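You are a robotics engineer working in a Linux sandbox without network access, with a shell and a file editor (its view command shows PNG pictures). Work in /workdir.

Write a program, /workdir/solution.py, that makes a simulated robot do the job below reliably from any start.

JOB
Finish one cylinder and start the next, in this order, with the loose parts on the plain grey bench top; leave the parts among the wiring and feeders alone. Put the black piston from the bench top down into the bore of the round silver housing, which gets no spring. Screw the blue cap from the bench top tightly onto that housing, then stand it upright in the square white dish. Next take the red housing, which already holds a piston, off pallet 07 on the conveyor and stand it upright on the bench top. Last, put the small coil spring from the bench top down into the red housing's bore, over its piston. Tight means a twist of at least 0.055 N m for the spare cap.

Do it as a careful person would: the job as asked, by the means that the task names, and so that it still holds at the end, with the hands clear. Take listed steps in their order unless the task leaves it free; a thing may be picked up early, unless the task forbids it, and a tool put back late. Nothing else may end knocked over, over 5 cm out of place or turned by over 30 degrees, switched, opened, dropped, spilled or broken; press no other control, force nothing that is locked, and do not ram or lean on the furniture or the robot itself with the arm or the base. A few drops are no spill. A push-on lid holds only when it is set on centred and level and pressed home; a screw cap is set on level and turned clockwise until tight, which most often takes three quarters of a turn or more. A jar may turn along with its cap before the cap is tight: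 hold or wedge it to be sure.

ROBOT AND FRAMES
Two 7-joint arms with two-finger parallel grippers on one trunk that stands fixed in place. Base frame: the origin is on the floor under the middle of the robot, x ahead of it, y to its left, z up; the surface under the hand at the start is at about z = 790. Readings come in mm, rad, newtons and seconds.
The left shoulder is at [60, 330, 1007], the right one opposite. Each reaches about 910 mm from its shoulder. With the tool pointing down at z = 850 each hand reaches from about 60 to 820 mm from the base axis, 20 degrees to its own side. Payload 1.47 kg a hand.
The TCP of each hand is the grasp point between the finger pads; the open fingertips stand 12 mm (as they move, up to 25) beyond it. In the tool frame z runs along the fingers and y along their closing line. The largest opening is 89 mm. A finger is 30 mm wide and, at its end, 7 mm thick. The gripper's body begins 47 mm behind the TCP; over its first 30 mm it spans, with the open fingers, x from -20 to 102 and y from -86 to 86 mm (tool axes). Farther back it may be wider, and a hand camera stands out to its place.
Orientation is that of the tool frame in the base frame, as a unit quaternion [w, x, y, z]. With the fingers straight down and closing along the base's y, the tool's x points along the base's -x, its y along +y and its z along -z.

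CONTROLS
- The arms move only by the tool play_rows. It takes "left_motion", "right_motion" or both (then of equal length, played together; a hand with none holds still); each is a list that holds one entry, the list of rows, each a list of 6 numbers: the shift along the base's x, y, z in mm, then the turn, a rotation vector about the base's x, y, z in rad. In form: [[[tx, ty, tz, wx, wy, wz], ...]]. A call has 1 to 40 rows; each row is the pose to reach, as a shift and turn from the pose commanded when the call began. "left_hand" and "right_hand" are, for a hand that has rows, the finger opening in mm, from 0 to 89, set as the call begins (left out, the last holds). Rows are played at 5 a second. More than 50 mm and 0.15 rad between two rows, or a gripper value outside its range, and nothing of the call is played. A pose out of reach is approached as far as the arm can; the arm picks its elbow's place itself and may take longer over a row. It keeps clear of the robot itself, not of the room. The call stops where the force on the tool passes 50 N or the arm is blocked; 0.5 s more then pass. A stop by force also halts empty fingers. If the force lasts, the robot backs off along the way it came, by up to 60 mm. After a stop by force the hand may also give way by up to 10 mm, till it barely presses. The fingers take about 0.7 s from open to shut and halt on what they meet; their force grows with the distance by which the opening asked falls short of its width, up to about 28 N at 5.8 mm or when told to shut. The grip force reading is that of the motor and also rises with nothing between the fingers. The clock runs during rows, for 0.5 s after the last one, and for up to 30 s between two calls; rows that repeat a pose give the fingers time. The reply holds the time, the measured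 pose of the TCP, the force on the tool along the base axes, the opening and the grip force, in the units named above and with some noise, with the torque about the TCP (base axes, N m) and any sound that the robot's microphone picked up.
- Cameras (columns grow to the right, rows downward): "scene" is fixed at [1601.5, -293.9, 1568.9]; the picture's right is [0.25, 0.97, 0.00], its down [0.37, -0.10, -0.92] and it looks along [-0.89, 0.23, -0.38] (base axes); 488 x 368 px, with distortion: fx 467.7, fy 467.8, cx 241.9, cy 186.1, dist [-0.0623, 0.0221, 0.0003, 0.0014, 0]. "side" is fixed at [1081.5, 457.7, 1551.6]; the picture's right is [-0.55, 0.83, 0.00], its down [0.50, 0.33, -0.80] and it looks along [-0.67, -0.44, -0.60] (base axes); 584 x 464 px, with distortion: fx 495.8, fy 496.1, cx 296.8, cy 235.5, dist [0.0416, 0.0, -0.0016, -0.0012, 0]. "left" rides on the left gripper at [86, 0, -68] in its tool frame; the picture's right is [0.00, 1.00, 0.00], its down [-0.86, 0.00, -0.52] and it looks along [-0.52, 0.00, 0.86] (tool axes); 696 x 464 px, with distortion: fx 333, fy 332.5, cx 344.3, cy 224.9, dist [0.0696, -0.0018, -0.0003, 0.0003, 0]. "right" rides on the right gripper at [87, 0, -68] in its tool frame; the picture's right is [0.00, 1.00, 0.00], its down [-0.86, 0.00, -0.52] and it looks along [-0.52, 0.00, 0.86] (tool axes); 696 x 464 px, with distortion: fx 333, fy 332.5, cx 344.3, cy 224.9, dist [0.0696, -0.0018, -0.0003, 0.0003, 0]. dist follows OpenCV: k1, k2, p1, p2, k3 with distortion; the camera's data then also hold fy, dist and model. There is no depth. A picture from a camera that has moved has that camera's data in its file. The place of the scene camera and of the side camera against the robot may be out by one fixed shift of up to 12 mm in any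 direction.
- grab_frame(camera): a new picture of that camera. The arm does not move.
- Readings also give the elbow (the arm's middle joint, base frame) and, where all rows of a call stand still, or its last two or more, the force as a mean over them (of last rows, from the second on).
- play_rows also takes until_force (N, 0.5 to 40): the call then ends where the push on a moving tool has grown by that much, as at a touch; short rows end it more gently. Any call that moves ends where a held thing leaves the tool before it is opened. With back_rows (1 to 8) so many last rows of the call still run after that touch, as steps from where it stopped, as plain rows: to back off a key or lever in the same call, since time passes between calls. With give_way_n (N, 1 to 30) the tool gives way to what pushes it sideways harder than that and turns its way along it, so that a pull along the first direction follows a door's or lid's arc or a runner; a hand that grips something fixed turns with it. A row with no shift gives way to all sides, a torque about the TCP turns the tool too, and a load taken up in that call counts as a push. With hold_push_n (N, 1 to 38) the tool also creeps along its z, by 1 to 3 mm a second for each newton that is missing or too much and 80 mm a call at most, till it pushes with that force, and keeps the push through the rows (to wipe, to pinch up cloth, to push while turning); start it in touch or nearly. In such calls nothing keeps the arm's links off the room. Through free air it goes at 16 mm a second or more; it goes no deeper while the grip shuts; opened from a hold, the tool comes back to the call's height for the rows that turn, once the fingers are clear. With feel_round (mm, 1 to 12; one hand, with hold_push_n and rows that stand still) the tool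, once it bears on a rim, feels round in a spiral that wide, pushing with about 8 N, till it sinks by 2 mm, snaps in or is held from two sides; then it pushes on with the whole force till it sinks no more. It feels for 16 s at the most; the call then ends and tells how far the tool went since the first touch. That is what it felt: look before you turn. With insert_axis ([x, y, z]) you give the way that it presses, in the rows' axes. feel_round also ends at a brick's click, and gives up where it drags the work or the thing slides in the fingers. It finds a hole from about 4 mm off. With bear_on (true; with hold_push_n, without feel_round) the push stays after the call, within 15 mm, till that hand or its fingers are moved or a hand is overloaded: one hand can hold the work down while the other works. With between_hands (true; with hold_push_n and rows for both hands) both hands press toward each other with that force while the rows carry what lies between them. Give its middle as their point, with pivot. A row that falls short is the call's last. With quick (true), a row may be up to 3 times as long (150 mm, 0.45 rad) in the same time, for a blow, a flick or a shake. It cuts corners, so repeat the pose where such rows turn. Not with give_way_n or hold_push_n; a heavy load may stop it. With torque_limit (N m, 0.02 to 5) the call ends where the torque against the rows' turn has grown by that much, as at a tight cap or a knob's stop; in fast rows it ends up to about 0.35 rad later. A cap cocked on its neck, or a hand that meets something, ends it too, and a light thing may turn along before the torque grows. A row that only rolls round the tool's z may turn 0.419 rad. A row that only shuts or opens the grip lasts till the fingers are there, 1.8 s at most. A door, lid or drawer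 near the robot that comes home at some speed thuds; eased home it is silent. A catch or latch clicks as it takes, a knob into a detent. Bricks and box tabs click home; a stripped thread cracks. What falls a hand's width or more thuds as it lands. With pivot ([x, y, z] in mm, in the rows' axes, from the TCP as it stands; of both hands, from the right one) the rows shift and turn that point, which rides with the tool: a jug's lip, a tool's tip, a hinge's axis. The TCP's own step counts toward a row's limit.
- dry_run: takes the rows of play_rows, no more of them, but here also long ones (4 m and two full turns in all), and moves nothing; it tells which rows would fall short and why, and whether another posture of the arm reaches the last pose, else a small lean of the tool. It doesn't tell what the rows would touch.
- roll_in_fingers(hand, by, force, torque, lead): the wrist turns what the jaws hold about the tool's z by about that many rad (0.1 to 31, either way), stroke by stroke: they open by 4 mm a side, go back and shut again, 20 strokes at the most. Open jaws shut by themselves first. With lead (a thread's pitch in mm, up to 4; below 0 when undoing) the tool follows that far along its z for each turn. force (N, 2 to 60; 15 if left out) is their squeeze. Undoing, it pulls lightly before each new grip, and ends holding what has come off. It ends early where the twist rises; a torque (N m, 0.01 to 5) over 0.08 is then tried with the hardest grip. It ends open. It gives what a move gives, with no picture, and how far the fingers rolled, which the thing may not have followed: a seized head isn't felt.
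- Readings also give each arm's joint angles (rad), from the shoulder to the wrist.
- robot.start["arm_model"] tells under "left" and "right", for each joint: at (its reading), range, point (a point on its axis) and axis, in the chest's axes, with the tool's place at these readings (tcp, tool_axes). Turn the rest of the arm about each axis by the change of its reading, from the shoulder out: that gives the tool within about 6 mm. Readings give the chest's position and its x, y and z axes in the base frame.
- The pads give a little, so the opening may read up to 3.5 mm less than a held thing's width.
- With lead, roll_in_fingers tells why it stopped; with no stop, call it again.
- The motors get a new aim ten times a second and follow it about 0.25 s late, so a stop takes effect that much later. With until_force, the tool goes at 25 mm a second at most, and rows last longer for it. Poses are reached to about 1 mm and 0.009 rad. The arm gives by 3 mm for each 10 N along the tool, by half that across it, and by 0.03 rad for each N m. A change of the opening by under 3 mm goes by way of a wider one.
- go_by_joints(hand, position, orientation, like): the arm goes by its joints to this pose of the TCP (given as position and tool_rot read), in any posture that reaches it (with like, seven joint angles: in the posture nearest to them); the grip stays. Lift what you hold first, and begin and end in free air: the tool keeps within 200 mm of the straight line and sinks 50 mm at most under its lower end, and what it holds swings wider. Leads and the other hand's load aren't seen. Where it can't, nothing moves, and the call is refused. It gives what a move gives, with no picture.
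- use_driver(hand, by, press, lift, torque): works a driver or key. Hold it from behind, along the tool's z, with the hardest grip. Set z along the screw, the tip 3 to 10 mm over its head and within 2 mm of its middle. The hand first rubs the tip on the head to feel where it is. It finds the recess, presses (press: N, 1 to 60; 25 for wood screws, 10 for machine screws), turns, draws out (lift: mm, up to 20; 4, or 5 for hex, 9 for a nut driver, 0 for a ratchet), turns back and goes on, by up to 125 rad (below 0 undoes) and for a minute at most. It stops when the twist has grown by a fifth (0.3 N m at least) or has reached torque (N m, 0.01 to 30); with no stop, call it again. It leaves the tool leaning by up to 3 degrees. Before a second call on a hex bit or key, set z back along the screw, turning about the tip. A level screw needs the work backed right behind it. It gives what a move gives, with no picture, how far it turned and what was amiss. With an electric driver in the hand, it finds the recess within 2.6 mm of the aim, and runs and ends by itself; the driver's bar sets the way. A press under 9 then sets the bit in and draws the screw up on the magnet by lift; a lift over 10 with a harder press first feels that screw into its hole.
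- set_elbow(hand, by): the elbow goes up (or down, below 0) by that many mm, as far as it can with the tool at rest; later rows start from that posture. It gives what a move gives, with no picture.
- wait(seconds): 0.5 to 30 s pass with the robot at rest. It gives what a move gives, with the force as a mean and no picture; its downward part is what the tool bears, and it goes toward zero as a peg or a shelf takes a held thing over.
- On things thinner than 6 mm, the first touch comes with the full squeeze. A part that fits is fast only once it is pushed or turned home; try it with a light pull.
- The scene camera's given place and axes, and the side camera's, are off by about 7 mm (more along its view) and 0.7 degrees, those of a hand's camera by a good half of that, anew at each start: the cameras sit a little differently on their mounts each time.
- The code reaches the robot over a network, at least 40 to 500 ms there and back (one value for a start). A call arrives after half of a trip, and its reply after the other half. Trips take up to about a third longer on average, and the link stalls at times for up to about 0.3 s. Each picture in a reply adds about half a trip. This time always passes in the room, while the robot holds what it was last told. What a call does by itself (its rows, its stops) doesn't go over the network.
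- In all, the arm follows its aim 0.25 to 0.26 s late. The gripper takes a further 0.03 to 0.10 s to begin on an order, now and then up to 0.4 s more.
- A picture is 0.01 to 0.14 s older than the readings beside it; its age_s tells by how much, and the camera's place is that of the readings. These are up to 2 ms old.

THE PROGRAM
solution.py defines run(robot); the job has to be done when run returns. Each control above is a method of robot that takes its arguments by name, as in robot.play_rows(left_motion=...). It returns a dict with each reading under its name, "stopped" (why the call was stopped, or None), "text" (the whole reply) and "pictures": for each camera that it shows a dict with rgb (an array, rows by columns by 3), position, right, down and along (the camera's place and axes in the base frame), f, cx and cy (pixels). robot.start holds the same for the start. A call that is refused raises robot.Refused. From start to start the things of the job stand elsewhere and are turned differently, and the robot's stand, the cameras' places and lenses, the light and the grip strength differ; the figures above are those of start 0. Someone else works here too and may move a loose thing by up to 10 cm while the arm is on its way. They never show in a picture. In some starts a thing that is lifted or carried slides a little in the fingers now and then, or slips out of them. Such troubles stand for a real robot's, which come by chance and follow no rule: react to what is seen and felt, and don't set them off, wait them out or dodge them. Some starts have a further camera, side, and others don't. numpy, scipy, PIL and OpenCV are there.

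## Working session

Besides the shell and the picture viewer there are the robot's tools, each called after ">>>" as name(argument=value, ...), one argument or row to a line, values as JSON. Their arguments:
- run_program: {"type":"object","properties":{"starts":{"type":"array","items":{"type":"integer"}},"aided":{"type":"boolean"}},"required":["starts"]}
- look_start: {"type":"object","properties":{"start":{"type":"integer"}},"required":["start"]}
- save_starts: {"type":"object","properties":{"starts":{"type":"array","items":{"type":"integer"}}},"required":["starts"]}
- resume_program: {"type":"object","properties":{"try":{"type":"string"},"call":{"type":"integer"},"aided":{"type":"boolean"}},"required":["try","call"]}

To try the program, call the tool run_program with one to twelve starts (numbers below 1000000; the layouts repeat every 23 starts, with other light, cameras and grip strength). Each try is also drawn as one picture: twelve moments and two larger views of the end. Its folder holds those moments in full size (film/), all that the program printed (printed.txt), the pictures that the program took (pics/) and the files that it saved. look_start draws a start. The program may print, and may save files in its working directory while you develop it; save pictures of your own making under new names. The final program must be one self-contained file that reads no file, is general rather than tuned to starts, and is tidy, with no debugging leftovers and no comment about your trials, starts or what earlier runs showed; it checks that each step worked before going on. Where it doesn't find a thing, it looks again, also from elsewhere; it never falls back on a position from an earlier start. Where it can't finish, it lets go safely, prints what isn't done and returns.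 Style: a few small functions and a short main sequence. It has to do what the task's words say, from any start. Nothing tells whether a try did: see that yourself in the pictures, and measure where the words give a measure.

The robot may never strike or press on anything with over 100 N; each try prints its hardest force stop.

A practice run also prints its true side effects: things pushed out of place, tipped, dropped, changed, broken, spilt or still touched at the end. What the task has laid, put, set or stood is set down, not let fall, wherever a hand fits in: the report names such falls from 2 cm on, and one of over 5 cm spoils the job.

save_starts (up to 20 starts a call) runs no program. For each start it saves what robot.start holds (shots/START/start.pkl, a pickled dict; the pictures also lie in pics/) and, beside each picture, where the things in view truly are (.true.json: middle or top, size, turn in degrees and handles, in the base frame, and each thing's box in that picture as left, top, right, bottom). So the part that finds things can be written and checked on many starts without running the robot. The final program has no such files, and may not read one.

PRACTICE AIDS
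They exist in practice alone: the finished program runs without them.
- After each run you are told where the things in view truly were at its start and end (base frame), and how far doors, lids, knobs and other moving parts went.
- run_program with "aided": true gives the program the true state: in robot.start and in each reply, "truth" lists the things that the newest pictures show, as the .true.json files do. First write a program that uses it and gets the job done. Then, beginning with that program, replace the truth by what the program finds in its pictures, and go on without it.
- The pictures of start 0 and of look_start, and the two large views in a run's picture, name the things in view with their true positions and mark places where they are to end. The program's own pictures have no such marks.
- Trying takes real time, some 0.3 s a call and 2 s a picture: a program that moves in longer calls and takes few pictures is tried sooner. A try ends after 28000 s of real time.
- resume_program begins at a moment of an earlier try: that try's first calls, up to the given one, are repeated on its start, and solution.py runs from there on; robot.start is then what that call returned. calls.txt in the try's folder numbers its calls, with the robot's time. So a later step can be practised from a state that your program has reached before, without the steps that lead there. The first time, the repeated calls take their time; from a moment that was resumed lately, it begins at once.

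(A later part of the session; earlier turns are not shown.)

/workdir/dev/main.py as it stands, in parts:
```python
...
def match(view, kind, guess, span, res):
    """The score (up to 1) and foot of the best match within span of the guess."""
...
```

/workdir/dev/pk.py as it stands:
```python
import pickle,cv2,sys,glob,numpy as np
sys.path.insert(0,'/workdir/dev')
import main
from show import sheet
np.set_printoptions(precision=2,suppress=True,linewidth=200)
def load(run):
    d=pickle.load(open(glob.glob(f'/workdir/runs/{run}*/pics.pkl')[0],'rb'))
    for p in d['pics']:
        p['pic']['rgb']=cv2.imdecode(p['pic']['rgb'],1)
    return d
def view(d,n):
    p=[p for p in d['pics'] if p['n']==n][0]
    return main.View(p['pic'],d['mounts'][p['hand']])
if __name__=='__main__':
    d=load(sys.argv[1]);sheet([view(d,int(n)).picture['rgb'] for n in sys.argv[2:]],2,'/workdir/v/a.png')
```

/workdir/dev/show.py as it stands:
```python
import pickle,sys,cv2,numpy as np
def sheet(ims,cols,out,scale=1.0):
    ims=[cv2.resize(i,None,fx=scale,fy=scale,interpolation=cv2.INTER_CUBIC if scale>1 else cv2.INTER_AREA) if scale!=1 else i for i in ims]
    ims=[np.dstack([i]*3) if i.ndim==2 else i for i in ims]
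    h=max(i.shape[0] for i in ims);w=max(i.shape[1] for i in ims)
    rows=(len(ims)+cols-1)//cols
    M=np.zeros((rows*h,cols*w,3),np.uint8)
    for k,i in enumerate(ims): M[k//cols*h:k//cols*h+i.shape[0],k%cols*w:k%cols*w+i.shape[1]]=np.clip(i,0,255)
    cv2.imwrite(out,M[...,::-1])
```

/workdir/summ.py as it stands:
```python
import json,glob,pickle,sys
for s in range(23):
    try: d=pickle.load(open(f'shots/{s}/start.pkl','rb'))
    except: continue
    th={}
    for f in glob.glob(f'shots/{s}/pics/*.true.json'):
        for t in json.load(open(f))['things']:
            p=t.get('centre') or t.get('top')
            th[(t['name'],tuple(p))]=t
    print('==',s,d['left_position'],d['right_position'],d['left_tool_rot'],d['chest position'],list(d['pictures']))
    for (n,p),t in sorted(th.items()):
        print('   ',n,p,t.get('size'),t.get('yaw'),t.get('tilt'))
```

```bash
cd /workdir; for s in 2 4 5; do echo == $s; grep -E 'match|PIC|>>>|fell|short' runs/021_start$s/trace.txt | cut -c1-200 | head -40; done; python summ.py | head -60
```

```text
== 2
3 PIC 0 right large piston:[306  52 802]t0 housing:[517  85 802]t0 weighing dish:[ 365 -178  795]t0 red:[742 363 973]t0 coil spring:[447 -34 798]t0 spare cap:[400 -20 794]t0
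5 PIC 1 right large piston:[306  52 802]t0 housing:[517  85 802]t0 weighing dish:[ 365 -178  795]t0 red:[742 363 973]t0 coil spring:[447 -34 798]t0 spare cap:[400 -20 794]t0
7 PIC 2 right large piston:[306  52 802]t0 housing:[517  85 802]t0 weighing dish:[ 365 -178  795]t0 red:[742 363 973]t0 coil spring:[447 -34 798]t0 spare cap:[400 -20 794]t0
10 PIC 3 left large piston:[306  52 802]t0 housing:[517  85 802]t0 weighing dish:[ 365 -178  795]t0 red:[742 363 973]t0 coil spring:[447 -34 798]t0 spare cap:[400 -20 794]t0
12 PIC 4 left large piston:[306  52 802]t0 housing:[517  85 802]t0 weighing dish:[ 365 -178  795]t0 red:[742 363 973]t0 coil spring:[447 -34 798]t0 spare cap:[400 -20 794]t0
14 PIC 5 left large piston:[306  52 802]t0 housing:[517  85 802]t0 weighing dish:[ 365 -178  795]t0 red:[742 363 973]t0 coil spring:[447 -34 798]t0 spare cap:[400 -20 794]t0
16 PIC 6 left large piston:[306  52 802]t0 housing:[517  85 802]t0 weighing dish:[ 365 -178  795]t0 red:[742 363 973]t0 coil spring:[447 -34 798]t0 spare cap:[400 -20 794]t0
   match cap 0.95 [397.43 -19.39 790.  ] err [-2.57  0.61]
   match cap 0.95 [397.4  -19.43 790.  ] err [-2.6   0.57]
18 PIC 7 left large piston:[306  52 802]t0 housing:[517  85 802]t0 weighing dish:[ 365 -178  795]t0 red:[742 363 973]t0 coil spring:[447 -34 798]t0 spare cap:[400 -20 794]t0
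20 PIC 8 left large piston:[306  52 802]t0 housing:[517  85 802]t0 weighing dish:[ 365 -178  795]t0 red:[742 363 973]t0 coil spring:[447 -34 798]t0 spare cap:[400 -20 794]t0
22 PIC 9 left large piston:[306  52 802]t0 housing:[517  85 802]t0 weighing dish:[ 365 -178  795]t0 red:[742 363 973]t0 coil spring:[447 -34 798]t0 spare cap:[400 -20 794]t0
24 PIC 10 left large piston:[306  52 802]t0 housing:[517  85 802]t0 weighing dish:[ 365 -178  795]t0 red:[742 363 973]t0 coil spring:[447 -34 798]t0 spare cap:[400 -20 794]t0
26 PIC 11 left large piston:[306  52 802]t0 housing:[517  85 802]t0 weighing dish:[ 365 -178  795]t0 red:[742 363 973]t0 coil spring:[447 -34 798]t0 spare cap:[400 -20 794]t0
28 PIC 12 left large piston:[306  52 802]t0 housing:[517  85 802]t0 weighing dish:[ 365 -178  795]t0 red:[742 363 973]t0 coil spring:[447 -34 798]t0 spare cap:[400 -20 794]t0
>>> fit [-2.58  1.48 -0.34] [ 0.35 -0.17 -0.03] [400.58 -20.3  789.21   0.34] 0.2139868027466217
31 PIC 13 right large piston:[306  52 802]t0 housing:[517  85 802]t0 weighing dish:[ 365 -178  795]t0 red:[742 363 973]t0 coil spring:[447 -34 798]t0 spare cap:[400 -20 794]t0
   match cap 0.77 [403.8  -20.42 789.21] err [ 3.8  -0.42]
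   match cap 0.62 [403.87 -20.49 789.21] err [ 3.87 -0.49]
33 PIC 14 right large piston:[306  52 802]t0 housing:[517  85 802]t0 weighing dish:[ 365 -178  795]t0 red:[742 363 973]t0 coil spring:[447 -34 798]t0 spare cap:[400 -20 794]t0
35 PIC 15 right large piston:[306  52 802]t0 housing:[517  85 802]t0 weighing dish:[ 365 -178  795]t0 red:[742 363 973]t0 coil spring:[447 -34 798]t0 spare cap:[400 -20 794]t0
   match cap 0.78 [404.01 -20.42 789.21] err [ 4.01 -0.42]
   match cap 0.63 [404.06 -20.49 789.21] err [ 4.06 -0.49]
37 PIC 16 right large piston:[306  52 802]t0 housing:[517  85 802]t0 weighing dish:[ 365 -178  795]t0 red:[742 363 973]t0 coil spring:[447 -34 798]t0 spare cap:[400 -20 794]t0
39 PIC 17 right large piston:[306  52 802]t0 housing:[517  85 802]t0 weighing dish:[ 365 -178  795]t0 red:[742 363 973]t0 coil spring:[447 -34 798]t0 spare cap:[400 -20 794]t0
41 PIC 18 right large piston:[306  52 802]t0 housing:[517  85 802]t0 weighing dish:[ 365 -178  795]t0 red:[742 363 973]t0 coil spring:[447 -34 798]t0 spare cap:[400 -20 794]t0
43 PIC 19 right large piston:[306  52 802]t0 housing:[517  85 802]t0 weighing dish:[ 365 -178  795]t0 red:[742 363 973]t0 coil spring:[447 -34 798]t0 spare cap:[400 -20 794]t0
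45 PIC 20 right large piston:[306  52 802]t0 housing:[517  85 802]t0 weighing dish:[ 365 -178  795]t0 red:[742 363 973]t0 coil spring:[447 -34 798]t0 spare cap:[400 -20 794]t0
48 PIC 21 left large piston:[306  52 802]t0 housing:[517  85 802]t0 weighing dish:[ 365 -178  795]t0 red:[742 363 973]t0 coil spring:[447 -34 798]t0 spare cap:[400 -20 794]t0
50 PIC 22 left large piston:[306  52 802]t0 housing:[517  85 802]t0 weighing dish:[ 365 -178  795]t0 red:[742 363 973]t0 coil spring:[447 -34 798]t0 spare cap:[400 -20 794]t0
52 PIC 23 left large piston:[306  52 802]t0 housing:[517  85 802]t0 weighing dish:[ 365 -178  795]t0 red:[742 363 973]t0 coil spring:[447 -34 798]t0 spare cap:[400 -20 794]t0
54 PIC 24 left large piston:[306  52 802]t0 housing:[517  85 802]t0 weighing dish:[ 365 -178  795]t0 red:[742 363 973]t0 coil spring:[447 -34 798]t0 spare cap:[400 -20 794]t0
56 PIC 25 left large piston:[306  52 802]t0 housing:[517  85 802]t0 weighing dish:[ 365 -178  795]t0 red:[742 363 973]t0 coil spring:[447 -34 798]t0 spare cap:[400 -20 794]t0
59 PIC 26 right large piston:[306  52 802]t0 housing:[517  85 802]t0 weighing dish:[ 365 -178  795]t0 red:[742 363 973]t0 coil spring:[447 -34 798]t0 spare cap:[400 -20 794]t0
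   match cap 0.76 [403.84 -20.41 789.21] err [ 3.84 -0.41]
   match cap 0.60 [403.92 -20.48 789.21] err [ 3.92 -0.48]
61 PIC 27 right large piston:[306  52 802]t0 housing:[517  85 802]t0 weighing dish:[ 365 -178  795]t0 red:[742 363 973]t0 coil spring:[447 -34 798]t0 spare cap:[400 -20 794]t0
63 PIC 28 right large piston:[306  52 802]t0 housing:[517  85 802]t0 weighing dish:[ 365 -178  795]t0 red:[742 363 973]t0 coil spring:[447 -34 798]t0 spare cap:[400 -20 794]t0
66 PIC 29 left large piston:[306  52 802]t0 housing:[517  85 802]t0 weighing dish:[ 365 -178  795]t0 red:[742 363 973]t0 coil spring:[447 -34 798]t0 spare cap:[400 -20 794]t0
68 PIC 30 left large piston:[306  52 802]t0 housing:[517  85 802]t0 weighing dish:[ 365 -178  795]t0 red:[742 363 973]t0 coil spring:[447 -34 798]t0 spare cap:[400 -20 794]t0
== 4
3 PIC 0 right large piston:[238 186 802]t0 housing:[309 120 802]t0 weighing dish:[228 -92 795]t0 red:[692 413 973]t0 coil spring:[396  77 798]t0 spare cap:[350  30 794]t0
5 PIC 1 right large piston:[238 186 802]t0 housing:[309 120 802]t0 weighing dish:[228 -92 795]t0 red:[692 413 973]t0 coil spring:[396  77 798]t0 spare cap:[350  30 794]t0
7 PIC 2 right large piston:[238 186 802]t0 housing:[309 120 802]t0 weighing dish:[228 -92 795]t0 red:[692 413 973]t0 coil spring:[396  77 798]t0 spare cap:[350  30 794]t0
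10 PIC 3 left large piston:[238 186 802]t0 housing:[309 120 802]t0 weighing dish:[228 -92 795]t0 red:[692 413 973]t0 coil spring:[396  77 798]t0 spare cap:[350  30 794]t0
12 PIC 4 left large piston:[238 186 802]t0 housing:[309 120 802]t0 weighing dish:[228 -92 795]t0 red:[692 413 973]t0 coil spring:[396  77 798]t0 spare cap:[350  30 794]t0
14 PIC 5 left large piston:[238 186 802]t0 housing:[309 120 802]t0 weighing dish:[228 -92 795]t0 red:[692 413 973]t0 coil spring:[396  77 798]t0 spare cap:[350  30 794]t0
16 PIC 6 left large piston:[238 186 802]t0 housing:[309 120 802]t0 weighing dish:[228 -92 795]t0 red:[692 413 973]t0 coil spring:[396  77 798]t0 spare cap:[350  30 794]t0
   match cap 0.40 [351.42  33.65 790.  ] err [1.42 3.65]
   match cap 0.29 [351.6   34.76 790.  ] err [1.6  4.76]
19 PIC 7 right large piston:[238 186 802]t0 housing:[309 120 802]t0 weighing dish:[228 -92 795]t0 red:[692 413 973]t0 coil spring:[396  77 798]t0 spare cap:[350  30 794]t0
21 PIC 8 right large piston:[238 186 802]t0 housing:[309 120 802]t0 weighing dish:[228 -92 795]t0 red:[692 413 973]t0 coil spring:[396  77 798]t0 spare cap:[350  30 794]t0
23 PIC 9 right large piston:[238 186 802]t0 housing:[309 120 802]t0 weighing dish:[228 -92 795]t0 red:[692 413 973]t0 coil spring:[396  77 798]t0 spare cap:[350  30 794]t0
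25 PIC 10 right large piston:[238 186 802]t0 housing:[309 120 802]t0 weighing dish:[228 -92 795]t0 red:[692 413 973]t0 coil spring:[396  77 798]t0 spare cap:[350  30 794]t0
27 PIC 11 right large piston:[238 186 802]t0 housing:[309 120 802]t0 weighing dish:[228 -92 795]t0 red:[692 413 973]t0 coil spring:[396  77 798]t0 spare cap:[350  30 794]t0
30 PIC 12 left large piston:[238 186 802]t0 housing:[309 120 802]t0 weighing dish:[228 -92 795]t0 red:[692 413 973]t0 coil spring:[396  77 798]t0 spare cap:[350  30 794]t0
32 PIC 13 left large piston:[238 186 802]t0 housing:[309 120 802]t0 weighing dish:[228 -92 795]t0 red:[692 413 973]t0 coil spring:[396  77 798]t0 spare cap:[350  30 794]t0
34 PIC 14 left large piston:[238 186 802]t0 housing:[309 120 802]t0 weighing dish:[228 -92 795]t0 red:[692 413 973]t0 coil spring:[396  77 798]t0 spare cap:[350  30 794]t0
36 PIC 15 left large piston:[238 186 802]t0 housing:[309 120 802]t0 weighing dish:[228 -92 795]t0 red:[692 413 973]t0 coil spring:[396  77 798]t0 spare cap:[350  30 794]t0
38 PIC 16 left large piston:[238 186 802]t0 housing:[309 120 802]t0 weighing dish:[228 -92 793]tNone red:[692 413 973]t0 coil spring:[396  77 798]t0 spare cap:[350  30 794]t0
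40 PIC 17 left large piston:[238 186 802]t0 housing:[309 120 802]t0 weighing dish:[228 -92 795]t0 red:[692 413 973]t0 coil spring:[396  77 798]t0 spare cap:[350  30 794]t0
   match cap 0.40 [351.37  33.82 790.  ] err [1.37 3.82]
   match cap 0.29 [351.71  34.78 790.  ] err [1.71 4.78]
>>> get_ready: the cap cannot be found
42 PIC 18 left large piston:[238 186 802]t0 housing:[309 120 802]t0 weighing dish:[228 -92 795]t0 red:[692 413 973]t0 coil spring:[396  77 798]t0 spare cap:[350  30 794]t0
   match cap 0.41 [351.35  33.84 790.  ] err [1.35 3.84]
   match cap 0.29 [351.69  34.77 790.  ] err [1.69 4.77]
44 PIC 19 left large piston:[238 186 802]t0 housing:[309 120 802]t0 weighing dish:[228 -92 795]t0 red:[692 413 973]t0 coil spring:[396  77 798]t0 spare cap:[350  30 794]t0
46 PIC 20 left large piston:[238 186 802]t0 housing:[309 120 802]t0 weighing dish:[228 -92 795]t0 red:[692 413 973]t0 coil spring:[396  77 798]t0 spare cap:[350  30 794]t0
   match cap 0.40 [351.9   34.52 790.  ] err [1.9  4.52]
   match cap 0.29 [352.35  35.08 790.  ] err [2.35 5.08]
>>> get_ready: the left arm did not get through: fell short
>>> get_ready: the left arm did not get through: fell short
>>> not done: get_ready
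== 5
3 PIC 0 right large piston:[ 508 -149  802]t0 housing:[365   1 802]t0 weighing dish:[581 -25 795]t0 red:[792 363 973]t0 coil spring:[ 450 -169  798]t0 spare cap:[450 -20 794]t0
5 PIC 1 right large piston:[ 508 -149  802]t0 housing:[365   1 802]t0 weighing dish:[581 -25 795]t0 red:[792 363 973]t0 coil spring:[ 450 -169  798]t0 spare cap:[450 -20 794]t0
7 PIC 2 right large piston:[ 508 -149  802]t0 housing:[365   1 802]t0 weighing dish:[581 -25 795]t0 red:[792 363 973]t0 coil spring:[ 450 -169  798]t0 spare cap:[450 -20 794]t0
10 PIC 3 left large piston:[ 508 -149  802]t0 housing:[365   1 802]t0 weighing dish:[581 -25 795]t0 red:[792 363 973]t0 coil spring:[ 450 -169  798]t0 spare cap:[450 -20 794]t0
12 PIC 4 left large piston:[ 508 -149  802]t0 housing:[365   1 802]t0 weighing dish:[581 -25 795]t0 red:[792 363 973]t0 coil spring:[ 450 -169  798]t0 spare cap:[450 -20 794]t0
14 PIC 5 left large piston:[ 508 -149  802]t0 housing:[365   1 802]t0 weighing dish:[581 -25 795]t0 red:[792 363 973]t0 coil spring:[ 450 -169  798]t0 spare cap:[450 -20 794]t0
16 PIC 6 left large piston:[ 508 -149  802]t0 housing:[365   1 802]t0 weighing dish:[581 -25 795]t0 red:[792 363 973]t0 coil spring:[ 450 -169  798]t0 spare cap:[450 -20 794]t0
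   match cap 0.48 [447.14 -23.97 790.  ] err [-2.86 -3.97]
   match cap 0.32 [448.35 -24.45 790.  ] err [-1.65 -4.45]
19 PIC 7 right large piston:[ 508 -149  802]t0 housing:[365   1 802]t0 weighing dish:[581 -25 795]t0 red:[792 363 973]t0 coil spring:[ 450 -169  798]t0 spare cap:[450 -20 794]t0
21 PIC 8 right large piston:[ 508 -149  802]t0 housing:[365   1 802]t0 weighing dish:[581 -25 795]t0 red:[792 363 973]t0 coil spring:[ 450 -169  798]t0 spare cap:[450 -20 794]t0
23 PIC 9 right large piston:[ 508 -149  802]t0 housing:[365   1 802]t0 weighing dish:[581 -25 795]t0 red:[792 363 973]t0 coil spring:[ 450 -169  798]t0 spare cap:[450 -20 794]t0
25 PIC 10 right large piston:[ 508 -149  802]t0 housing:[365   1 802]t0 weighing dish:[581 -25 795]t0 red:[792 363 973]t0 coil spring:[ 450 -169  798]t0 spare cap:[450 -20 794]t0
27 PIC 11 right large piston:[ 508 -149  802]t0 housing:[365   1 802]t0 weighing dish:[581 -25 795]t0 red:[792 363 973]t0 coil spring:[ 450 -169  798]t0 spare cap:[450 -20 794]t0
30 PIC 12 left large piston:[ 508 -149  802]t0 housing:[365   1 802]t0 weighing dish:[581 -25 795]t0 red:[792 363 973]t0 coil spring:[ 450 -169  798]t0 spare cap:[450 -20 794]t0
32 PIC 13 left large piston:[ 508 -149  802]t0 housing:[365   1 802]t0 weighing dish:[581 -25 795]t0 red:[792 363 973]t0 coil spring:[ 450 -169  798]t0 spare cap:[450 -20 794]t0
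34 PIC 14 left large piston:[ 508 -149  802]t0 housing:[365   1 802]t0 weighing dish:[581 -25 795]t0 red:[792 363 973]t0 coil spring:[ 450 -169  798]t0 spare cap:[450 -20 794]t0
36 PIC 15 left large piston:[ 508 -149  802]t0 housing:[365   1 802]t0 weighing dish:[581 -25 795]t0 red:[792 363 973]t0 coil spring:[ 450 -169  798]t0 spare cap:[450 -20 794]t0
38 PIC 16 left large piston:[ 508 -149  802]t0 housing:[365   1 802]t0 weighing dish:[581 -25 795]t0 red:[792 363 973]t0 coil spring:[ 450 -169  798]t0 spare cap:[450 -20 794]t0
40 PIC 17 left large piston:[ 508 -149  802]t0 housing:[365   1 802]t0 weighing dish:[581 -25 795]t0 red:[792 363 973]t0 coil spring:[ 450 -169  798]t0 spare cap:[450 -20 794]t0
   match cap 0.49 [447.27 -23.71 790.  ] err [-2.73 -3.71]
   match cap 0.32 [448.51 -24.07 790.  ] err [-1.49 -4.07]
>>> get_ready: the cap cannot be found
42 PIC 18 left large piston:[ 508 -149  802]t0 housing:[365   1 802]t0 weighing dish:[581 -25 795]t0 red:[792 363 973]t0 coil spring:[ 450 -169  798]t0 spare cap:[450 -20 794]t0
   match cap 0.49 [447.34 -23.76 790.  ] err [-2.66 -3.76]
   match cap 0.32 [448.56 -24.17 790.  ] err [-1.44 -4.17]
44 PIC 19 left large piston:[ 508 -149  802]t0 housing:[365   1 802]t0 weighing dish:[581 -25 795]t0 red:[792 363 973]t0 coil spring:[ 450 -169  798]t0 spare cap:[450 -20 794]t0
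46 PIC 20 left large piston:[ 508 -149  802]t0 housing:[365   1 802]t0 weighing dish:[581 -25 795]t0 red:[792 363 973]t0 coil spring:[ 450 -169  798]t0 spare cap:[450 -20 794]t0
   match cap 0.47 [447.33 -23.53 790.  ] err [-2.67 -3.53]
   match cap 0.31 [448.51 -23.94 790.  ] err [-1.49 -3.94]
49 PIC 21 right large piston:[ 508 -149  802]t0 housing:[365   1 802]t0 weighing dish:[581 -25 793]tNone red:[792 363 973]t0 coil spring:[ 450 -169  798]t0 spare cap:[450 -20 794]t0
51 PIC 22 right large piston:[ 508 -149  802]t0 housing:[365   1 802]t0 weighing dish:[581 -25 795]t0 red:[792 363 973]t0 coil spring:[ 450 -169  798]t0 spare cap:[450 -20 794]t0
54 PIC 23 left large piston:[ 508 -149  802]t0 housing:[365   1 802]t0 weighing dish:[581 -25 795]t0 red:[792 363 973]t0 coil spring:[ 450 -169  798]t0 spare cap:[450 -20 794]t0
56 PIC 24 left large piston:[ 508 -149  802]t0 housing:[365   1 802]t0 weighing dish:[581 -25 795]t0 red:[792 363 973]t0 coil spring:[ 450 -169  798]t0 spare cap:[450 -20 794]t0
58 PIC 25 left large piston:[ 508 -149  802]t0 housing:[365   1 802]t0 weighing dish:[581 -25 795]t0 red:[792 363 973]t0 coil spring:[ 450 -169  798]t0 spare cap:[450 -20 794]t0
   match cap 0.48 [447.26 -23.96 790.  ] err [-2.74 -3.96]
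   match cap 0.31 [448.6  -24.18 790.  ] err [-1.4  -4.18]
61 PIC 26 right large piston:[ 508 -149  802]t0 housing:[365   1 802]t0 weighing dish:[581 -25 795]t0 red:[792 363 973]t0 coil spring:[ 450 -169  798]t0 spare cap:[450 -20 794]t0
63 PIC 27 right large piston:[ 508 -149  802]t0 housing:[365   1 802]t0 weighing dish:[581 -25 795]t0 red:[792 363 973]t0 coil spring:[ 450 -169  798]t0 spare cap:[450 -20 794]t0
65 PIC 28 right large piston:[ 508 -149  802]t0 housing:[365   1 802]t0 weighing dish:[581 -25 795]t0 red:[792 363 973]t0 coil spring:[ 450 -169  798]t0 spare cap:[450 -20 794]t0
== 0 [329.5, 211.6, 1196.6] [312.5, -70.6, 1270.3] [0.0, 0.0, 1.0, 0.0] [0.1, -0.1, 1007.1] ['scene', 'right', 'left', 'side']
    assembly bench top (380.0, -400.0, 790.0) [1280.0, 380.0] -90.0 None
    coil spring (384.0, 103.0, 798.0) [14.0, 14.0, 17.0] 62.0 0
    housing red (692.0, 363.0, 964.0) [21.0, 21.0] -90.0 None
    housing silver (302.0, 235.0, 793.0) [21.0, 21.0] 154.0 None
    large piston (317.0, 163.0, 802.0) [20.0, 19.0, 24.0] 114.0 0
    large-bore housing (302.0, 235.0, 802.0) [40.0, 40.0, 25.0] 76.0 0
    large-bore housing (692.0, 363.0, 973.0) [40.0, 40.0, 25.0] -100.0 0
    near limit switch (550.0, 398.0, 939.0) None None None
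    weighing dish (261.0, -31.0, 793.0) [72.0, 72.0] 107.0 None
== 1 [302.4, 249.2, 1222.7] [317.1, -44.9, 1154.0] [0.0, 0.0, 1.0, 0.0] [-0.0, -0.1, 1007.1] ['scene', 'right', 'left', 'side']
    assembly bench top (480.0, -350.0, 790.0) [1280.0, 380.0] -90.0 None
    coil spring (556.0, 269.0, 798.0) [14.0, 14.0, 17.0] -44.0 0
    housing red (792.0, 413.0, 964.0) [21.0, 21.0] -90.0 None
    housing silver (585.0, 139.0, 793.0) [21.0, 21.0] -46.0 None
    large piston (462.0, 229.0, 802.0) [20.0, 19.0, 24.0] 8.0 0
    large-bore housing (585.0, 139.0, 802.0) [40.0, 40.0, 25.0] -124.0 0
    large-bore housing (792.0, 413.0, 973.0) [40.0, 40.0, 25.0] -100.0 0
    small piston (465.0, -70.0, 802.0) [16.0, 16.0, 24.0] -90.0 0
    spare cap (450.0, 30.0, 794.0) [40.0, 40.0, 8.0] -90.0 0
    weighing dish (606.0, -42.0, 793.0) [72.0, 72.0] -167.0 None
== 2 [360.8, 151.9, 1198.3] [371.4, -124.2, 1190.0] [0.0, 0.0, 1.0, 0.0] [0.0, -0.1, 1006.8] ['scene', 'right', 'left', 'side']
    assembly bench top (430.0, -400.0, 790.0) [1280.0, 380.0] -90.0 None
    coil spring (447.0, -34.0, 798.0) [14.0, 14.0, 17.0] -142.0 0
    housing red (742.0, 363.0, 964.0) [21.0, 21.0] -90.0 None
    housing silver (517.0, 85.0, 793.0) [21.0, 21.0] -172.0 None
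    large piston (306.0, 52.0, 802.0) [20.0, 19.0, 24.0] -51.0 0
    large-bore housing (517.0, 85.0, 802.0) [40.0, 40.0, 25.0] 110.0 0
    large-bore housing (742.0, 363.0, 973.0) [40.0, 40.0, 25.0] -100.0 0
    near limit switch (600.0, 398.0, 939.0) None None None
    small piston (460.0, -197.0, 802.0) [16.0, 16.0, 24.0] -90.0 0
    spare cap (400.0, -20.0, 794.0) [40.0, 40.0, 8.0] -90.0 0
    weighing dish (365.0, -178.0, 793.0) [72.0, 72.0] 30.0 None
    weighing dish (365.0, -178.0, 795.0) [80.0, 80.0, 10.0] 30.0 0
== 3 [365.4, 140.5, 1180.0] [350.9, -173.7, 1178.1] [0.0, 0.0, 1.0, 0.0] [0.0, 0.1, 1006.9] ['scene', 'right', 'left', 'side']
    assembly bench top (480.0, -400.0, 790.0) [1280.0, 380.0] -90.0 None
    coil spring (337.0, -57.0, 798.0) [14.0, 14.0, 17.0] -123.0 0
    housing red (792.0, 363.0, 964.0) [21.0, 21.0] -90.0 None
    housing silver (611.0, -22.0, 793.0) [21.0, 21.0] 31.0 None
    large piston (429.0, 152.0, 802.0) [20.0, 19.0, 24.0] 16.0 0
    large-bore housing (611.0, -22.0, 802.0) [40.0, 40.0, 25.0] -47.0 0
    large-bore housing (792.0, 363.0, 973.0) [40.0, 40.0, 25.0] -100.0 0
    small piston (510.0, -241.0, 802.0) [16.0, 16.0, 24.0] -90.0 0
    spare cap (450.0, -20.0, 794.0) [40.0, 40.0, 8.0] -90.0 0
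    weighing dish (465.0, -343.0, 793.0) [72.0, 72.0] -77.0 None
    weighing dish (465.0, -343.0, 795.0) [80.0, 80.0, 10.0] -77.0 0
== 4 [327.5, 214.6, 1278.1] [386.4, -63.6, 1196.7] [0.0, 0.0, 1.0, 0.0] [-0.0, 0.0, 1006.9] ['scene', 'right', 'left', 'side']
    assembly bench top (380.0, -350.0, 790.0) [1280.0, 380.0] -90.0 None
    coil spring (396.0, 77.0, 798.0) [14.0, 14.0, 17.0] -93.0 0
    housing red (692.0, 413.0, 964.0) [21.0, 21.0] -90.0 None
    housing silver (309.0, 120.0, 793.0) [21.0, 21.0] -72.0 None
    large piston (238.0, 186.0, 802.0) [20.0, 19.0, 24.0] 43.0 0
    large-bore housing (309.0, 120.0, 802.0) [40.0, 40.0, 25.0] -150.0 0
    large-bore housing (692.0, 413.0, 973.0) [40.0, 40.0, 25.0] -100.0 0
    small piston (345.0, -70.0, 802.0) [16.0, 16.0, 24.0] -90.0 0
    spare cap (350.0, 30.0, 794.0) [40.0, 40.0, 8.0] -90.0 0
    weighing dish (228.0, -92.0, 793.0) [72.0, 72.0] -31.0 None
    weighing dish (228.0, -92.0, 795.0) [80.0, 80.0, 10.0] -31.0 0
== 5 [303.6, 103.0, 1264.1] [368.9, -131.2, 1211.0] [0.0, 0.0, 1.0, 0.0] [-0.2, 0.1, 1007.0] ['scene', 'right', 'left', 'side']
    assembly bench top (480.0, -400.0, 790.0) [1280.0, 380.0] -90.0 NoneTraceback (most recent call last):
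  File "/workdir/summ.py", line 12, in <module>
    print('   ',n,p,t.get('size'),t.get('yaw'),t.get('tilt'))
    ~~~~~^^^^^^^^^^^^^^^^^^^^^^^^^^^^^^^^^^^^^^^^^^^^^^^^^^^^
BrokenPipeError: [Errno 32] Broken pipe
```

```bash
cd /workdir/dev; cat > t8.py <<'E'
from pk import *
for run,n,g in (('021_start4',16,(350,30)),('021_start5',16,(450,-20)),('021_start2',31,(400,-20))):
    d=load(run);v=view(d,n)
    print(run,[ (z,round(main.match(v,'cap',np.array([*g,z],float),20,.8)[0],2)) for z in range(770,815,5)])
E
python t8.py; grep -B3 -A1 'fell short' ../runs/021_start4/trace.txt | cut -c1-260 | head -20; python pk.py 021_start4 16 40
```

```text
021_start4 [(770, 0.85), (775, 0.98), (780, 0.9), (785, 0.67), (790, 0.39), (795, 0.28), (800, 0.24), (805, 0.22), (810, 0.2)]
021_start5 [(770, 0.24), (775, 0.24), (780, 0.25), (785, 0.29), (790, 0.49), (795, 0.81), (800, 0.98), (805, 0.85), (810, 0.53)]
021_start2 [(770, 0.46), (775, 0.76), (780, 0.96), (785, 0.93), (790, 0.72), (795, 0.43), (800, 0.29), (805, 0.24), (810, 0.22)]
   match cap 0.40 [351.9   34.52 790.  ] err [1.9  4.52]
   match cap 0.29 [352.35  35.08 790.  ] err [2.35 5.08]
47 68.5 l [ 284.4  381.1 1136.2] F [0.4 0.  0.6] Tz 0.02 g 88.8 q7 -3.058 {'left_hand': 89.0}  
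>>> get_ready: the left arm did not get through: fell short
48 69.3 l [ 284.5  381.7 1137.5] F [ 0.5 -0.7 -0.2] Tz 0.02 g 88.8 q7 -3.06 {'left_hand': 89.0}  
>>> get_ready: the left arm did not get through: fell short
>>> not done: get_ready
```

View /workdir/v/a.png

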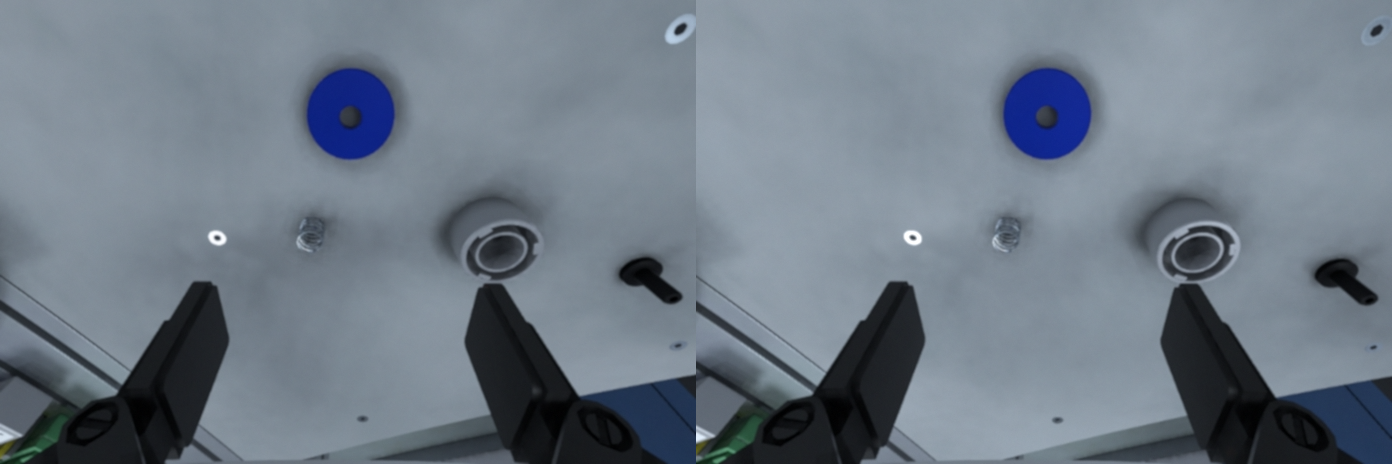

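```bash
cd /workdir; sed -n '/^5[0-9] /,/^7[2] /p' runs/021_start6/trace.txt | cut -c1-230 | head -40; ls runs/021_start6 runs/021_start6/film | head -40
```

```text
50 98.0 r [ 388.4 -324.1  876.3] F [-0.5 -0.4 -0.1] Tz -0.02 g 88.9 q7 -1.197   
51 PIC 22 right large piston:[ 397 -269  802]t0 housing:[478 199 802]t0 weighing dish:[ 448 -142  795]t0 red:[742 363 973]t0 coil spring:[572 117 798]t0 spare cap:[400 -20 794]t0
   match piston 0.94 [ 397.12 -269.41  788.86] err [ 0.12 -0.41]
   match piston 0.95 [ 397.12 -269.46  788.86] err [ 0.12 -0.46]
52 99.9 r [ 395.8 -268.6  875.3] F [ 0.7  0.2 -0.3] Tz 0.01 g 25.0 q7 -1.087 {'right_hand': 24.7}  
53 101.0 r [ 396.  -270.2  848. ] F [-0.2  0.   0.7] Tz 0.0 g 25.0 q7 -1.11   
54 102.0 r [ 396.2 -269.8  847.8] F [0.5 0.5 0.1] Tz -0.01 g 25.0 q7 -1.108   
55 103.0 r [ 396.2 -269.7  849. ] F [ 0.1  0.7 -0.5] Tz 0.0 g 25.0 q7 -1.108   
56 106.5 r [ 398.  -269.2  830.3] F [-0.6  0.8  0.4] Tz -0.01 g 25.0 q7 -1.126 {'until_force': 5}  
57 107.5 r [ 398.1 -269.1  830.5] F [ 0.4 -0.5 -1.1] Tz 0.02 g 25.0 q7 -1.126   
58 108.6 r [ 398.1 -269.2  830.5] F [ 0.1 -1.1 -0.2] Tz 0.01 g 25.0 q7 -1.126   
59 109.6 r [ 396.9 -269.7  829.5] F [ 1.  -0.3  0.2] Tz -0.03 g 25.0 q7 -1.126   
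60 110.9 r [ 397.  -269.6  829.7] F [-0.9 -0.5  0.4] Tz 0.02 g 8.2 q7 -1.126 {'right_hand': 0.0}  
61 112.3 r [ 395.5 -268.8  873.1] F [0.4 0.  1. ] Tz -0.02 g 8.2 q7 -1.093   
62 114.8 r [464.7  -2.8 875.2] F [-0.3  2.2 -1.4] Tz 0.02 g 0.0 q7 -1.22  stopped in row 9 (right hand): the held thing left the tool; the commanded pose is now the measured one stopped in row 9 (right hand): the held thing left t
>>> insert_piston: the piston slipped out of the fingers
63 118.3 r [ 278.6 -405.9 1150.1] F [ 0.1 -0.7 -1.1] Tz 0.0 g 89.0 q7 -2.496 {'right_hand': 89.0}  
64 121.2 l [477.5 254.  873. ] F [ 0.1 -1.2  0.6] Tz 0.01 g 88.7 q7 -0.857   
65 PIC 23 left large piston:[ 418 -175  812]t0 housing:[478 199 802]t0 weighing dish:[ 448 -142  795]t0 red:[742 363 973]t0 coil spring:[572 117 798]t0 spare cap:[400 -20 794]t0
   match housing 0.77 [478.08 199.46 788.86] err [0.08 0.46]
   match housing 0.76 [478.1  199.47 788.86] err [0.1  0.47]
66 126.1 l [ 282.   397.6 1151.5] F [ 0.4 -0.1 -0.1] Tz -0.02 g 88.7 q7 -2.068 {'left_hand': 89.0}  
67 129.2 r [ 387.6 -326.9  875. ] F [ 0.3  0.6 -0.2] Tz -0.04 g 89.0 q7 -1.196   
68 PIC 24 right large piston:[ 418 -175  812]t0 housing:[478 199 802]t0 weighing dish:[ 448 -142  795]t0 red:[742 363 973]t0 coil spring:[572 117 798]t0 spare cap:[400 -20 794]t0
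   match piston 0.06 [ 387.86 -287.56  788.86] err [ -30.14 -112.56]
   match piston 0.03 [ 385.76 -288.31  788.86] err [ -32.24 -113.31]
69 131.5 r [ 400.6 -253.6  981. ] F [-0.2  0.9  0.1] Tz 0.0 g 89.0 q7 -1.045   
70 PIC 25 right large piston:[ 418 -175  812]t0 housing:[478 199 802]t0 weighing dish:[ 448 -142  795]t0 red:[742 363 973]t0 coil spring:[572 117 798]t0 spare cap:[400 -20 794]t0
71 133.8 r [ 423.6 -235.3  875.1] F [ 0.5  0.6 -0.2] Tz 0.0 g 89.0 q7 -1.295   
72 PIC 26 right large piston:[ 418 -175  812]t0 housing:[478 199 802]t0 weighing dish:[ 448 -142  795]t0 red:[742 363 973]t0 coil spring:[572 117 798]t0 spare cap:[400 -20 794]t0
runs/021_start6:
calls.txt
film
film.png
pics
pics.pkl
printed.txt
solution.py
trace.txt

runs/021_start6/film:
00_0s.png
01_18s.png
02_42s.png
03_54s.png
04_73s.png
05_100s.png
06_121s.png
07_145s.png
08_175s.png
09_203s.png
10_245s.png
11_279s.png
```

```bash
cd /workdir/dev; python pk.py 021_start6 70 72; python - <<'E'
from pk import *
d=load('021_start6')
for p in d['pics']:
    if p['n'] in (70,72):
        print([t for t in p['truth'] if 'piston' in t['name']])
E
cat ../runs/021_start6/calls.txt | sed -n 60,64p | cut -c1-300
```

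```text
[{'name': 'large piston', 'centre': [418.0, -175.0, 812.0], 'size': [20.0, 19.0, 24.0], 'yaw': 55.0, 'tilt': 0, 'foot_top_z': [800.0, 824.0]}, {'name': 'small piston', 'centre': [460.0, -236.0, 802.0], 'size': [16.0, 16.0, 24.0], 'yaw': -90.0, 'tilt': 0, 'foot_top_z': [790.0, 814.0]}]
[{'name': 'large piston', 'centre': [418.0, -175.0, 812.0], 'size': [20.0, 19.0, 24.0], 'yaw': 55.0, 'tilt': 0, 'foot_top_z': [800.0, 824.0]}, {'name': 'small piston', 'centre': [460.0, -236.0, 802.0], 'size': [16.0, 16.0, 24.0], 'yaw': -90.0, 'tilt': 0, 'foot_top_z': [790.0, 814.0]}]
60 110.9 s play_rows
61 112.3 s play_rows
62 114.8 s play_rows
63 118.3 s play_rows
64 121.2 s play_rows
```

View /workdir/v/a.png

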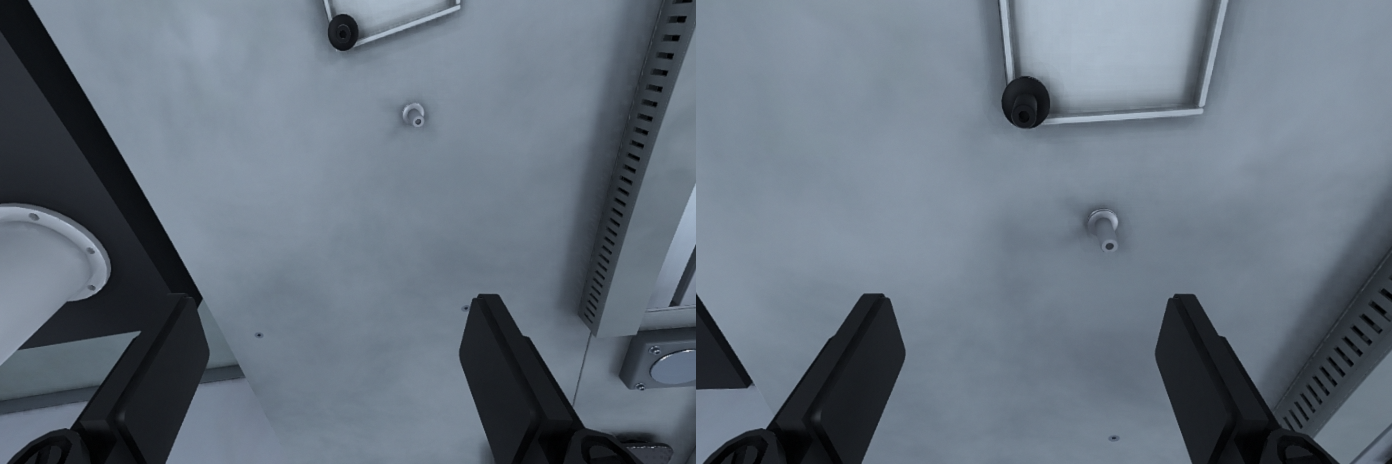

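```bash
cd /workdir; grep -E '>>> (feel cap|turned|twist|top|screw)' runs/021_start0/trace.txt runs/021_start1/trace.txt runs/019_start3/trace.txt | cut -d: -f2- | cut -c1-110; python - <<'E'
import pickle,glob
for r in ('021_start0','021_start1','019_start3'):
    d=pickle.load(open(f'/workdir/runs/{r}/pics.pkl','rb'))
    last=None
    for p in d['pics']:
        s=[(t['name'],t.get('yaw'),t.get('centre')) for t in p['truth'] if t['name'] in('spare cap','housing silver')]
        s=str([(a,b) for a,b,c in s])
        if s!=last and 'cap' in s and 'silver' in s: print(r,p['n'],s)
        last=s if 'cap' in s and 'silver' in s else last
E
```

```text
>>> feel cap True [0. 0. 0.] [-0.77  0.3  -0.2 ]
>>> feel cap True [0.25 0.   0.  ] [-0.12  0.41 -1.  ]
>>> feel cap True [ 0.25 -0.5   0.  ] [-0.29 -0.77 -2.2 ]
>>> feel cap True [0.75 0.   0.  ] [ 1.13 -0.24 -0.2 ]
>>> feel cap True [0.75 1.25 0.  ] [0.61 0.54 0.  ]
>>> feel cap True [ 0.5  -2.25  0.  ] [ 1.04 -1.94 -0.  ]
>>> feel cap True [-0.25  2.5   0.  ] [ 0.21  2.79 -0.2 ]
>>> feel cap True [-2.25 -1.    0.  ] [-1.74 -0.49  0.1 ]
>>> feel cap True [-2.    1.75  0.  ] [-2.44  1.21 -0.1 ]
>>> feel cap True [2.5  1.25 0.  ] [ 2.95  1.4  -0.3 ]
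>>> feel cap True [-1.25 -2.5   0.  ] [-2.   -1.83 -0.2 ]
>>> feel cap True [ 2.75 -1.    0.  ] [ 3.08 -1.35 -0.2 ]
>>> feel cap True [-0.5 -3.   0. ] [-0.17 -4.34  0.1 ]
>>> feel cap True [-1.5  2.5  0. ] [-1.34  3.31 -0.3 ]
>>> feel cap True [-0.5 -2.5  0. ] [-0.67 -2.71  0.1 ]
>>> feel cap True [1.5  2.25 0.  ] [ 2.56  3.51 -0.2 ]
>>> feel cap True [1.25 1.75 0.  ] [-0.04  0.91 -0.4 ]
>>> feel cap True [-3.75 -0.5   0.  ] [-3.87 -0.41 -0.1 ]
>>> feel cap True [1.5  1.75 0.  ] [ 1.88  2.06 -0.4 ]
>>> feel cap True [ 2.   -3.25  0.  ] [ 1.56 -3.47 -0.2 ]
>>> screw_cap: the cap does not go in
>>> feel cap True [0. 0. 0.] [-0.83  0.66 -0.  ]
>>> feel cap True [ 0.25 -0.25  0.  ] [ 0.49 -0.79 -0.6 ]
>>> feel cap True [0.25 0.25 0.  ] [ 0.29  0.61 -0.3 ]
>>> feel cap True [-0.25 -0.25  0.  ] [-0.81  0.6  -0.4 ]
>>> feel cap True [-0.25 -0.5   0.  ] [ 0.16 -0.51 -0.9 ]
>>> feel cap True [-1.5  -1.25  0.  ] [-2.61 -1.3  -0.1 ]
>>> feel cap True [2.  0.5 0. ] [3.64 0.69 0.1 ]
>>> feel cap True [1.5 1.5 0. ] [ 0.84  2.59 -0.1 ]
>>> feel cap True [-0.5  -2.25  0.  ] [ 0.05 -2.81 -1.6 ]
>>> feel cap True [1.75 0.25 0.  ] [ 0.65  0.51 -0.  ]
>>> feel cap True [ 2.25 -1.25  0.  ] [ 1.65 -0.69  0.2 ]
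>>> feel cap True [-1. -1.  0.] [-0.54 -0.63 -0.19]
>>> feel cap True [-1.75  2.25  0.  ] [-1.87  1.46 -0.  ]
>>> feel cap True [ 2.25 -2.25  0.  ] [ 2.43 -1.78 -0.3 ]
>>> feel cap True [2.25 1.75 0.  ] [ 3.03  2.26 -0.2 ]
>>> feel cap True [-1.  3.  0.] [-1.99  2.67 -0.1 ]
>>> feel cap True [-1.5 -2.5  0. ] [ 0.01 -2.41 -2.7 ]
>>> turned [1.33 0.13 0.8 ] [ 0.2 -0.2  5.8] [ 0.02 -0.02  0.01]
>>> top [ 0.19 -0.76  1.95] [-0.1  0.2  1.1]
>>> twist [0.09 3.84 1.35] [-4.3 -7.4 30.6] [-0.42  0.24 -0.03]
>>> twist [1.69 5.54 1.35] [-1.1 -3.  27.2] [-0.23  0.21  0.08]
>>> twist [4.59 6.74 0.95] [-0.2 -1.8 29.4] [-0.14  0.05  0.09]
>>> feel cap True [0. 0. 0.] [-0.51 -0.64 -3.5 ]
>>> turned [ 1.98 -2.53  0.41] [ 1.3 -0.9  6.1] [-0.05  0.01  0.01]
>>> top [-0.23  1.12  1.78] [-0.3 -0.7  0.6]
>>> twist [ 4.97 -0.18  0.18] [-5.4  0.8 27.7] [0.1  0.3  0.06]
>>> twist [ 7.37 -0.58  0.28] [-0.7  1.2 29.5] [-0.03 -0.05  0.1 ]
>>> twist [ 9.07 -0.88  0.58] [ 4.1  0.5 28.2] [-0.26 -0.1   0.14]
>>> turned [ 1.35 -0.14  0.4 ] [ 1.3 -0.2  5.7] [-0.01 -0.02  0.05]
>>> top [0.2  0.2  1.68] [-0.1  0.5  1.2]
>>> twist [5.9  2.4  0.98] [-2.1 -2.3 28.2] [-0.17  0.33  0.12]
>>> twist [8.6  1.7  0.78] [ 2.1 -0.8 28.4] [-0.23  0.05  0.1 ]
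>>> twist [10.2   2.7   0.78] [ 3.3  0.2 30. ] [-0.29 -0.12  0.13]
021_start0 3 [('housing silver', 154.0), ('spare cap', -90.0)]
021_start0 89 [('housing silver', 154.0), ('spare cap', -130.0)]
021_start0 151 [('housing silver', 154.0), ('spare cap', -139.0)]
021_start0 170 [('housing silver', 154.0), ('spare cap', 152.0)]
021_start0 229 [('housing silver', 74.0), ('spare cap', 60.0)]
021_start0 245 [('housing silver', 34.0), ('spare cap', -29.0)]
021_start0 265 [('housing silver', -36.0), ('spare cap', -99.0)]
021_start1 3 [('housing silver', -46.0), ('spare cap', -90.0)]
021_start1 79 [('housing silver', -46.0), ('spare cap', -12.0)]
021_start1 89 [('housing silver', -118.0), ('spare cap', -102.0)]
021_start1 105 [('housing silver', 180.0), ('spare cap', 168.0)]
021_start1 118 [('housing silver', 91.0), ('spare cap', 79.0)]
019_start3 3 [('housing silver', 31.0), ('spare cap', -90.0)]
019_start3 120 [('housing silver', 31.0), ('spare cap', -174.0)]
019_start3 135 [('housing silver', -34.0), ('spare cap', 95.0)]
019_start3 151 [('housing silver', -104.0), ('spare cap', 6.0)]
019_start3 167 [('housing silver', -165.0), ('spare cap', -55.0)]
```

```bash
cd /workdir; sed -n '/^7[4-9] /,/^10[3] /p' runs/021_start0/trace.txt | cut -c1-150 | sed 's/large piston.*housing:/housing:/; s/weighing.*spare/ /' | head -60
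```

```text
74 PIC 24 right housing:[304 236 802]t0 weighing dish:[261 -31 795]t0 red:[692 363 973]t0 coil spring:[384 103 798]t0 spa
   match housing 0.74 [304.23 236.46 788.87] err [0.23 0.46]
   match housing 0.76 [304.27 236.48 788.87] err [0.27 0.48]
75 139.2 r [342.8 197.2 874.1] F [-0.1 -0.4  0. ] Tz -0.02 g 20.5 q7 -1.028   
76 PIC 25 right housing:[304 236 802]t0 weighing dish:[261 -31 795]t0 red:[692 363 973]t0 coil spring:[384 103 798]t0 spa
   match housing 0.76 [304.17 236.5  788.87] err [0.17 0.5 ]
   match housing 0.76 [304.22 236.5  788.87] err [0.22 0.5 ]
77 142.3 r [376.  -71.4 875.8] F [-0.2  0.1  0.5] Tz 0.03 g 20.5 q7 -1.431   
78 PIC 26 right housing:[304 236 802]t0 weighing dish:[261 -31 795]t0 red:[692 363 973]t0 coil spring:[384 103 798]t0 spa
   match cap 0.99 [350.61 -19.66 788.87] err [0.61 0.34]
   match cap 0.98 [350.6  -19.65 788.87] err [0.6  0.35]
79 145.6 r [350.9 -20.  872.9] F [0.4 0.1 0.6] Tz 0.04 g 55.4 q7 -2.283 {'right_hand': 56.0}  
80 146.8 r [350.2 -18.6 847.1] F [0.1 0.1 0.2] Tz 0.0 g 55.4 q7 -2.222   
81 147.8 r [351.1 -20.1 846.3] F [ 0.6 -0.1  0.4] Tz -0.03 g 55.4 q7 -2.225   
82 153.0 r [349.6 -21.6 817.1] F [-0.1  1.1 -0.6] Tz 0.04 g 55.4 q7 -2.155 {'until_force': 5}  
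83 154.2 r [349.7 -21.6 817.2] F [-0.3  0.5  0. ] Tz 0.07 g 55.4 q7 -2.155   
84 155.3 r [351.1 -20.7 816.2] F [-0.7  0.4  0.5] Tz 0.01 g 55.4 q7 -2.15   
85 156.5 r [351.2 -19.6 816. ] F [ 0.9 -0.4  0.2] Tz -0.03 g 55.4 q7 -2.147   
86 157.9 r [350.3 -19.6 816. ] F [-0.5 -0.1  0.2] Tz -0.01 g 39.8 q7 -2.145 {'right_hand': 0.0}  
87 159.4 r [350.  -20.3 861.2] F [ 0.  -0.4 -0.5] Tz 0.01 g 39.8 q7 -2.258   
88 161.6 r [344.3 201.4 859.1] F [-0.8 -0.2 -1. ] Tz 0.01 g 39.8 q7 -1.066   
89 PIC 27 right housing:[304 236 802]t0 weighing dish:[261 -31 795]t0 red:[692 363 973]t0 coil spring:[384 103 798]t0 spa
   match housing 0.73 [304.3  236.53 788.87] err [0.3  0.53]
   match housing 0.71 [304.34 236.55 788.87] err [0.34 0.55]
90 163.7 r [305.8 238.2 862.5] F [ 0.7 -0.2  0.3] Tz 0.02 g 39.8 q7 -0.986   
91 164.8 r [304.1 237.  860.9] F [-0.4 -0.5 -0.4] Tz 0.01 g 39.8 q7 -0.984   
92 165.9 r [304.2 236.8 859.7] F [-0.2  0.2  0.4] Tz 0.0 g 39.8 q7 -0.984   
93 169.0 r [303.3 236.7 842.3] F [ 0.2 -0.1 -0.2] Tz -0.03 g 39.8 q7 -0.974 {'until_force': 3}  
94 170.2 r [303.2 235.5 842.6] F [ 0.  -0.4  0.1] Tz 0.01 g 39.8 q7 -0.974   
95 171.4 r [303.3 236.4 843.6] F [ 0.4 -0.4 -0.4] Tz 0.0 g 39.8 q7 -0.976   
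96 172.5 r [303.6 236.5 845.1] F [ 0.   0.6 -0.4] Tz 0.03 g 39.8 q7 -0.976   
97 174.5 r [303.2 237.  840.8] F [0.  0.3 0.5] Tz 0.0 g 39.8 q7 -0.974 {'until_force': 3} stopped in row 5 (right hand): the force on the tool changed
>>> feel cap True [0. 0. 0.] [-0.77  0.3  -0.2 ]
98 175.6 r [305.4 236.6 843.7] F [ 0.  -0.3 -0.8] Tz 0.01 g 39.8 q7 -0.986   
99 176.8 r [304.1 236.7 843.4] F [ 0.1 -0.2  0.6] Tz -0.01 g 39.8 q7 -0.983   
100 179.0 r [304.1 237.3 840. ] F [ 0.7 -0.2  0.3] Tz 0.0 g 39.8 q7 -0.983 {'until_force': 3} stopped in row 6 (right hand): the force on the tool cha
>>> feel cap True [0.25 0.   0.  ] [-0.12  0.41 -1.  ]
101 180.1 r [304.  236.2 843.4] F [ 0.4 -0.3 -0.1] Tz -0.01 g 39.8 q7 -0.983   
102 182.4 r [303.9 235.9 838.8] F [-0.6  0.2  0.8] Tz -0.02 g 39.8 q7 -0.981 {'until_force': 3} stopped in row 6 (right hand): the force on the tool c
>>> feel cap True [ 0.25 -0.5   0.  ] [-0.29 -0.77 -2.2 ]
103 183.6 r [304.2 236.6 843. ] F [ 0.8  0.1 -0.5] Tz 0.0 g 39.8 q7 -0.977   
```

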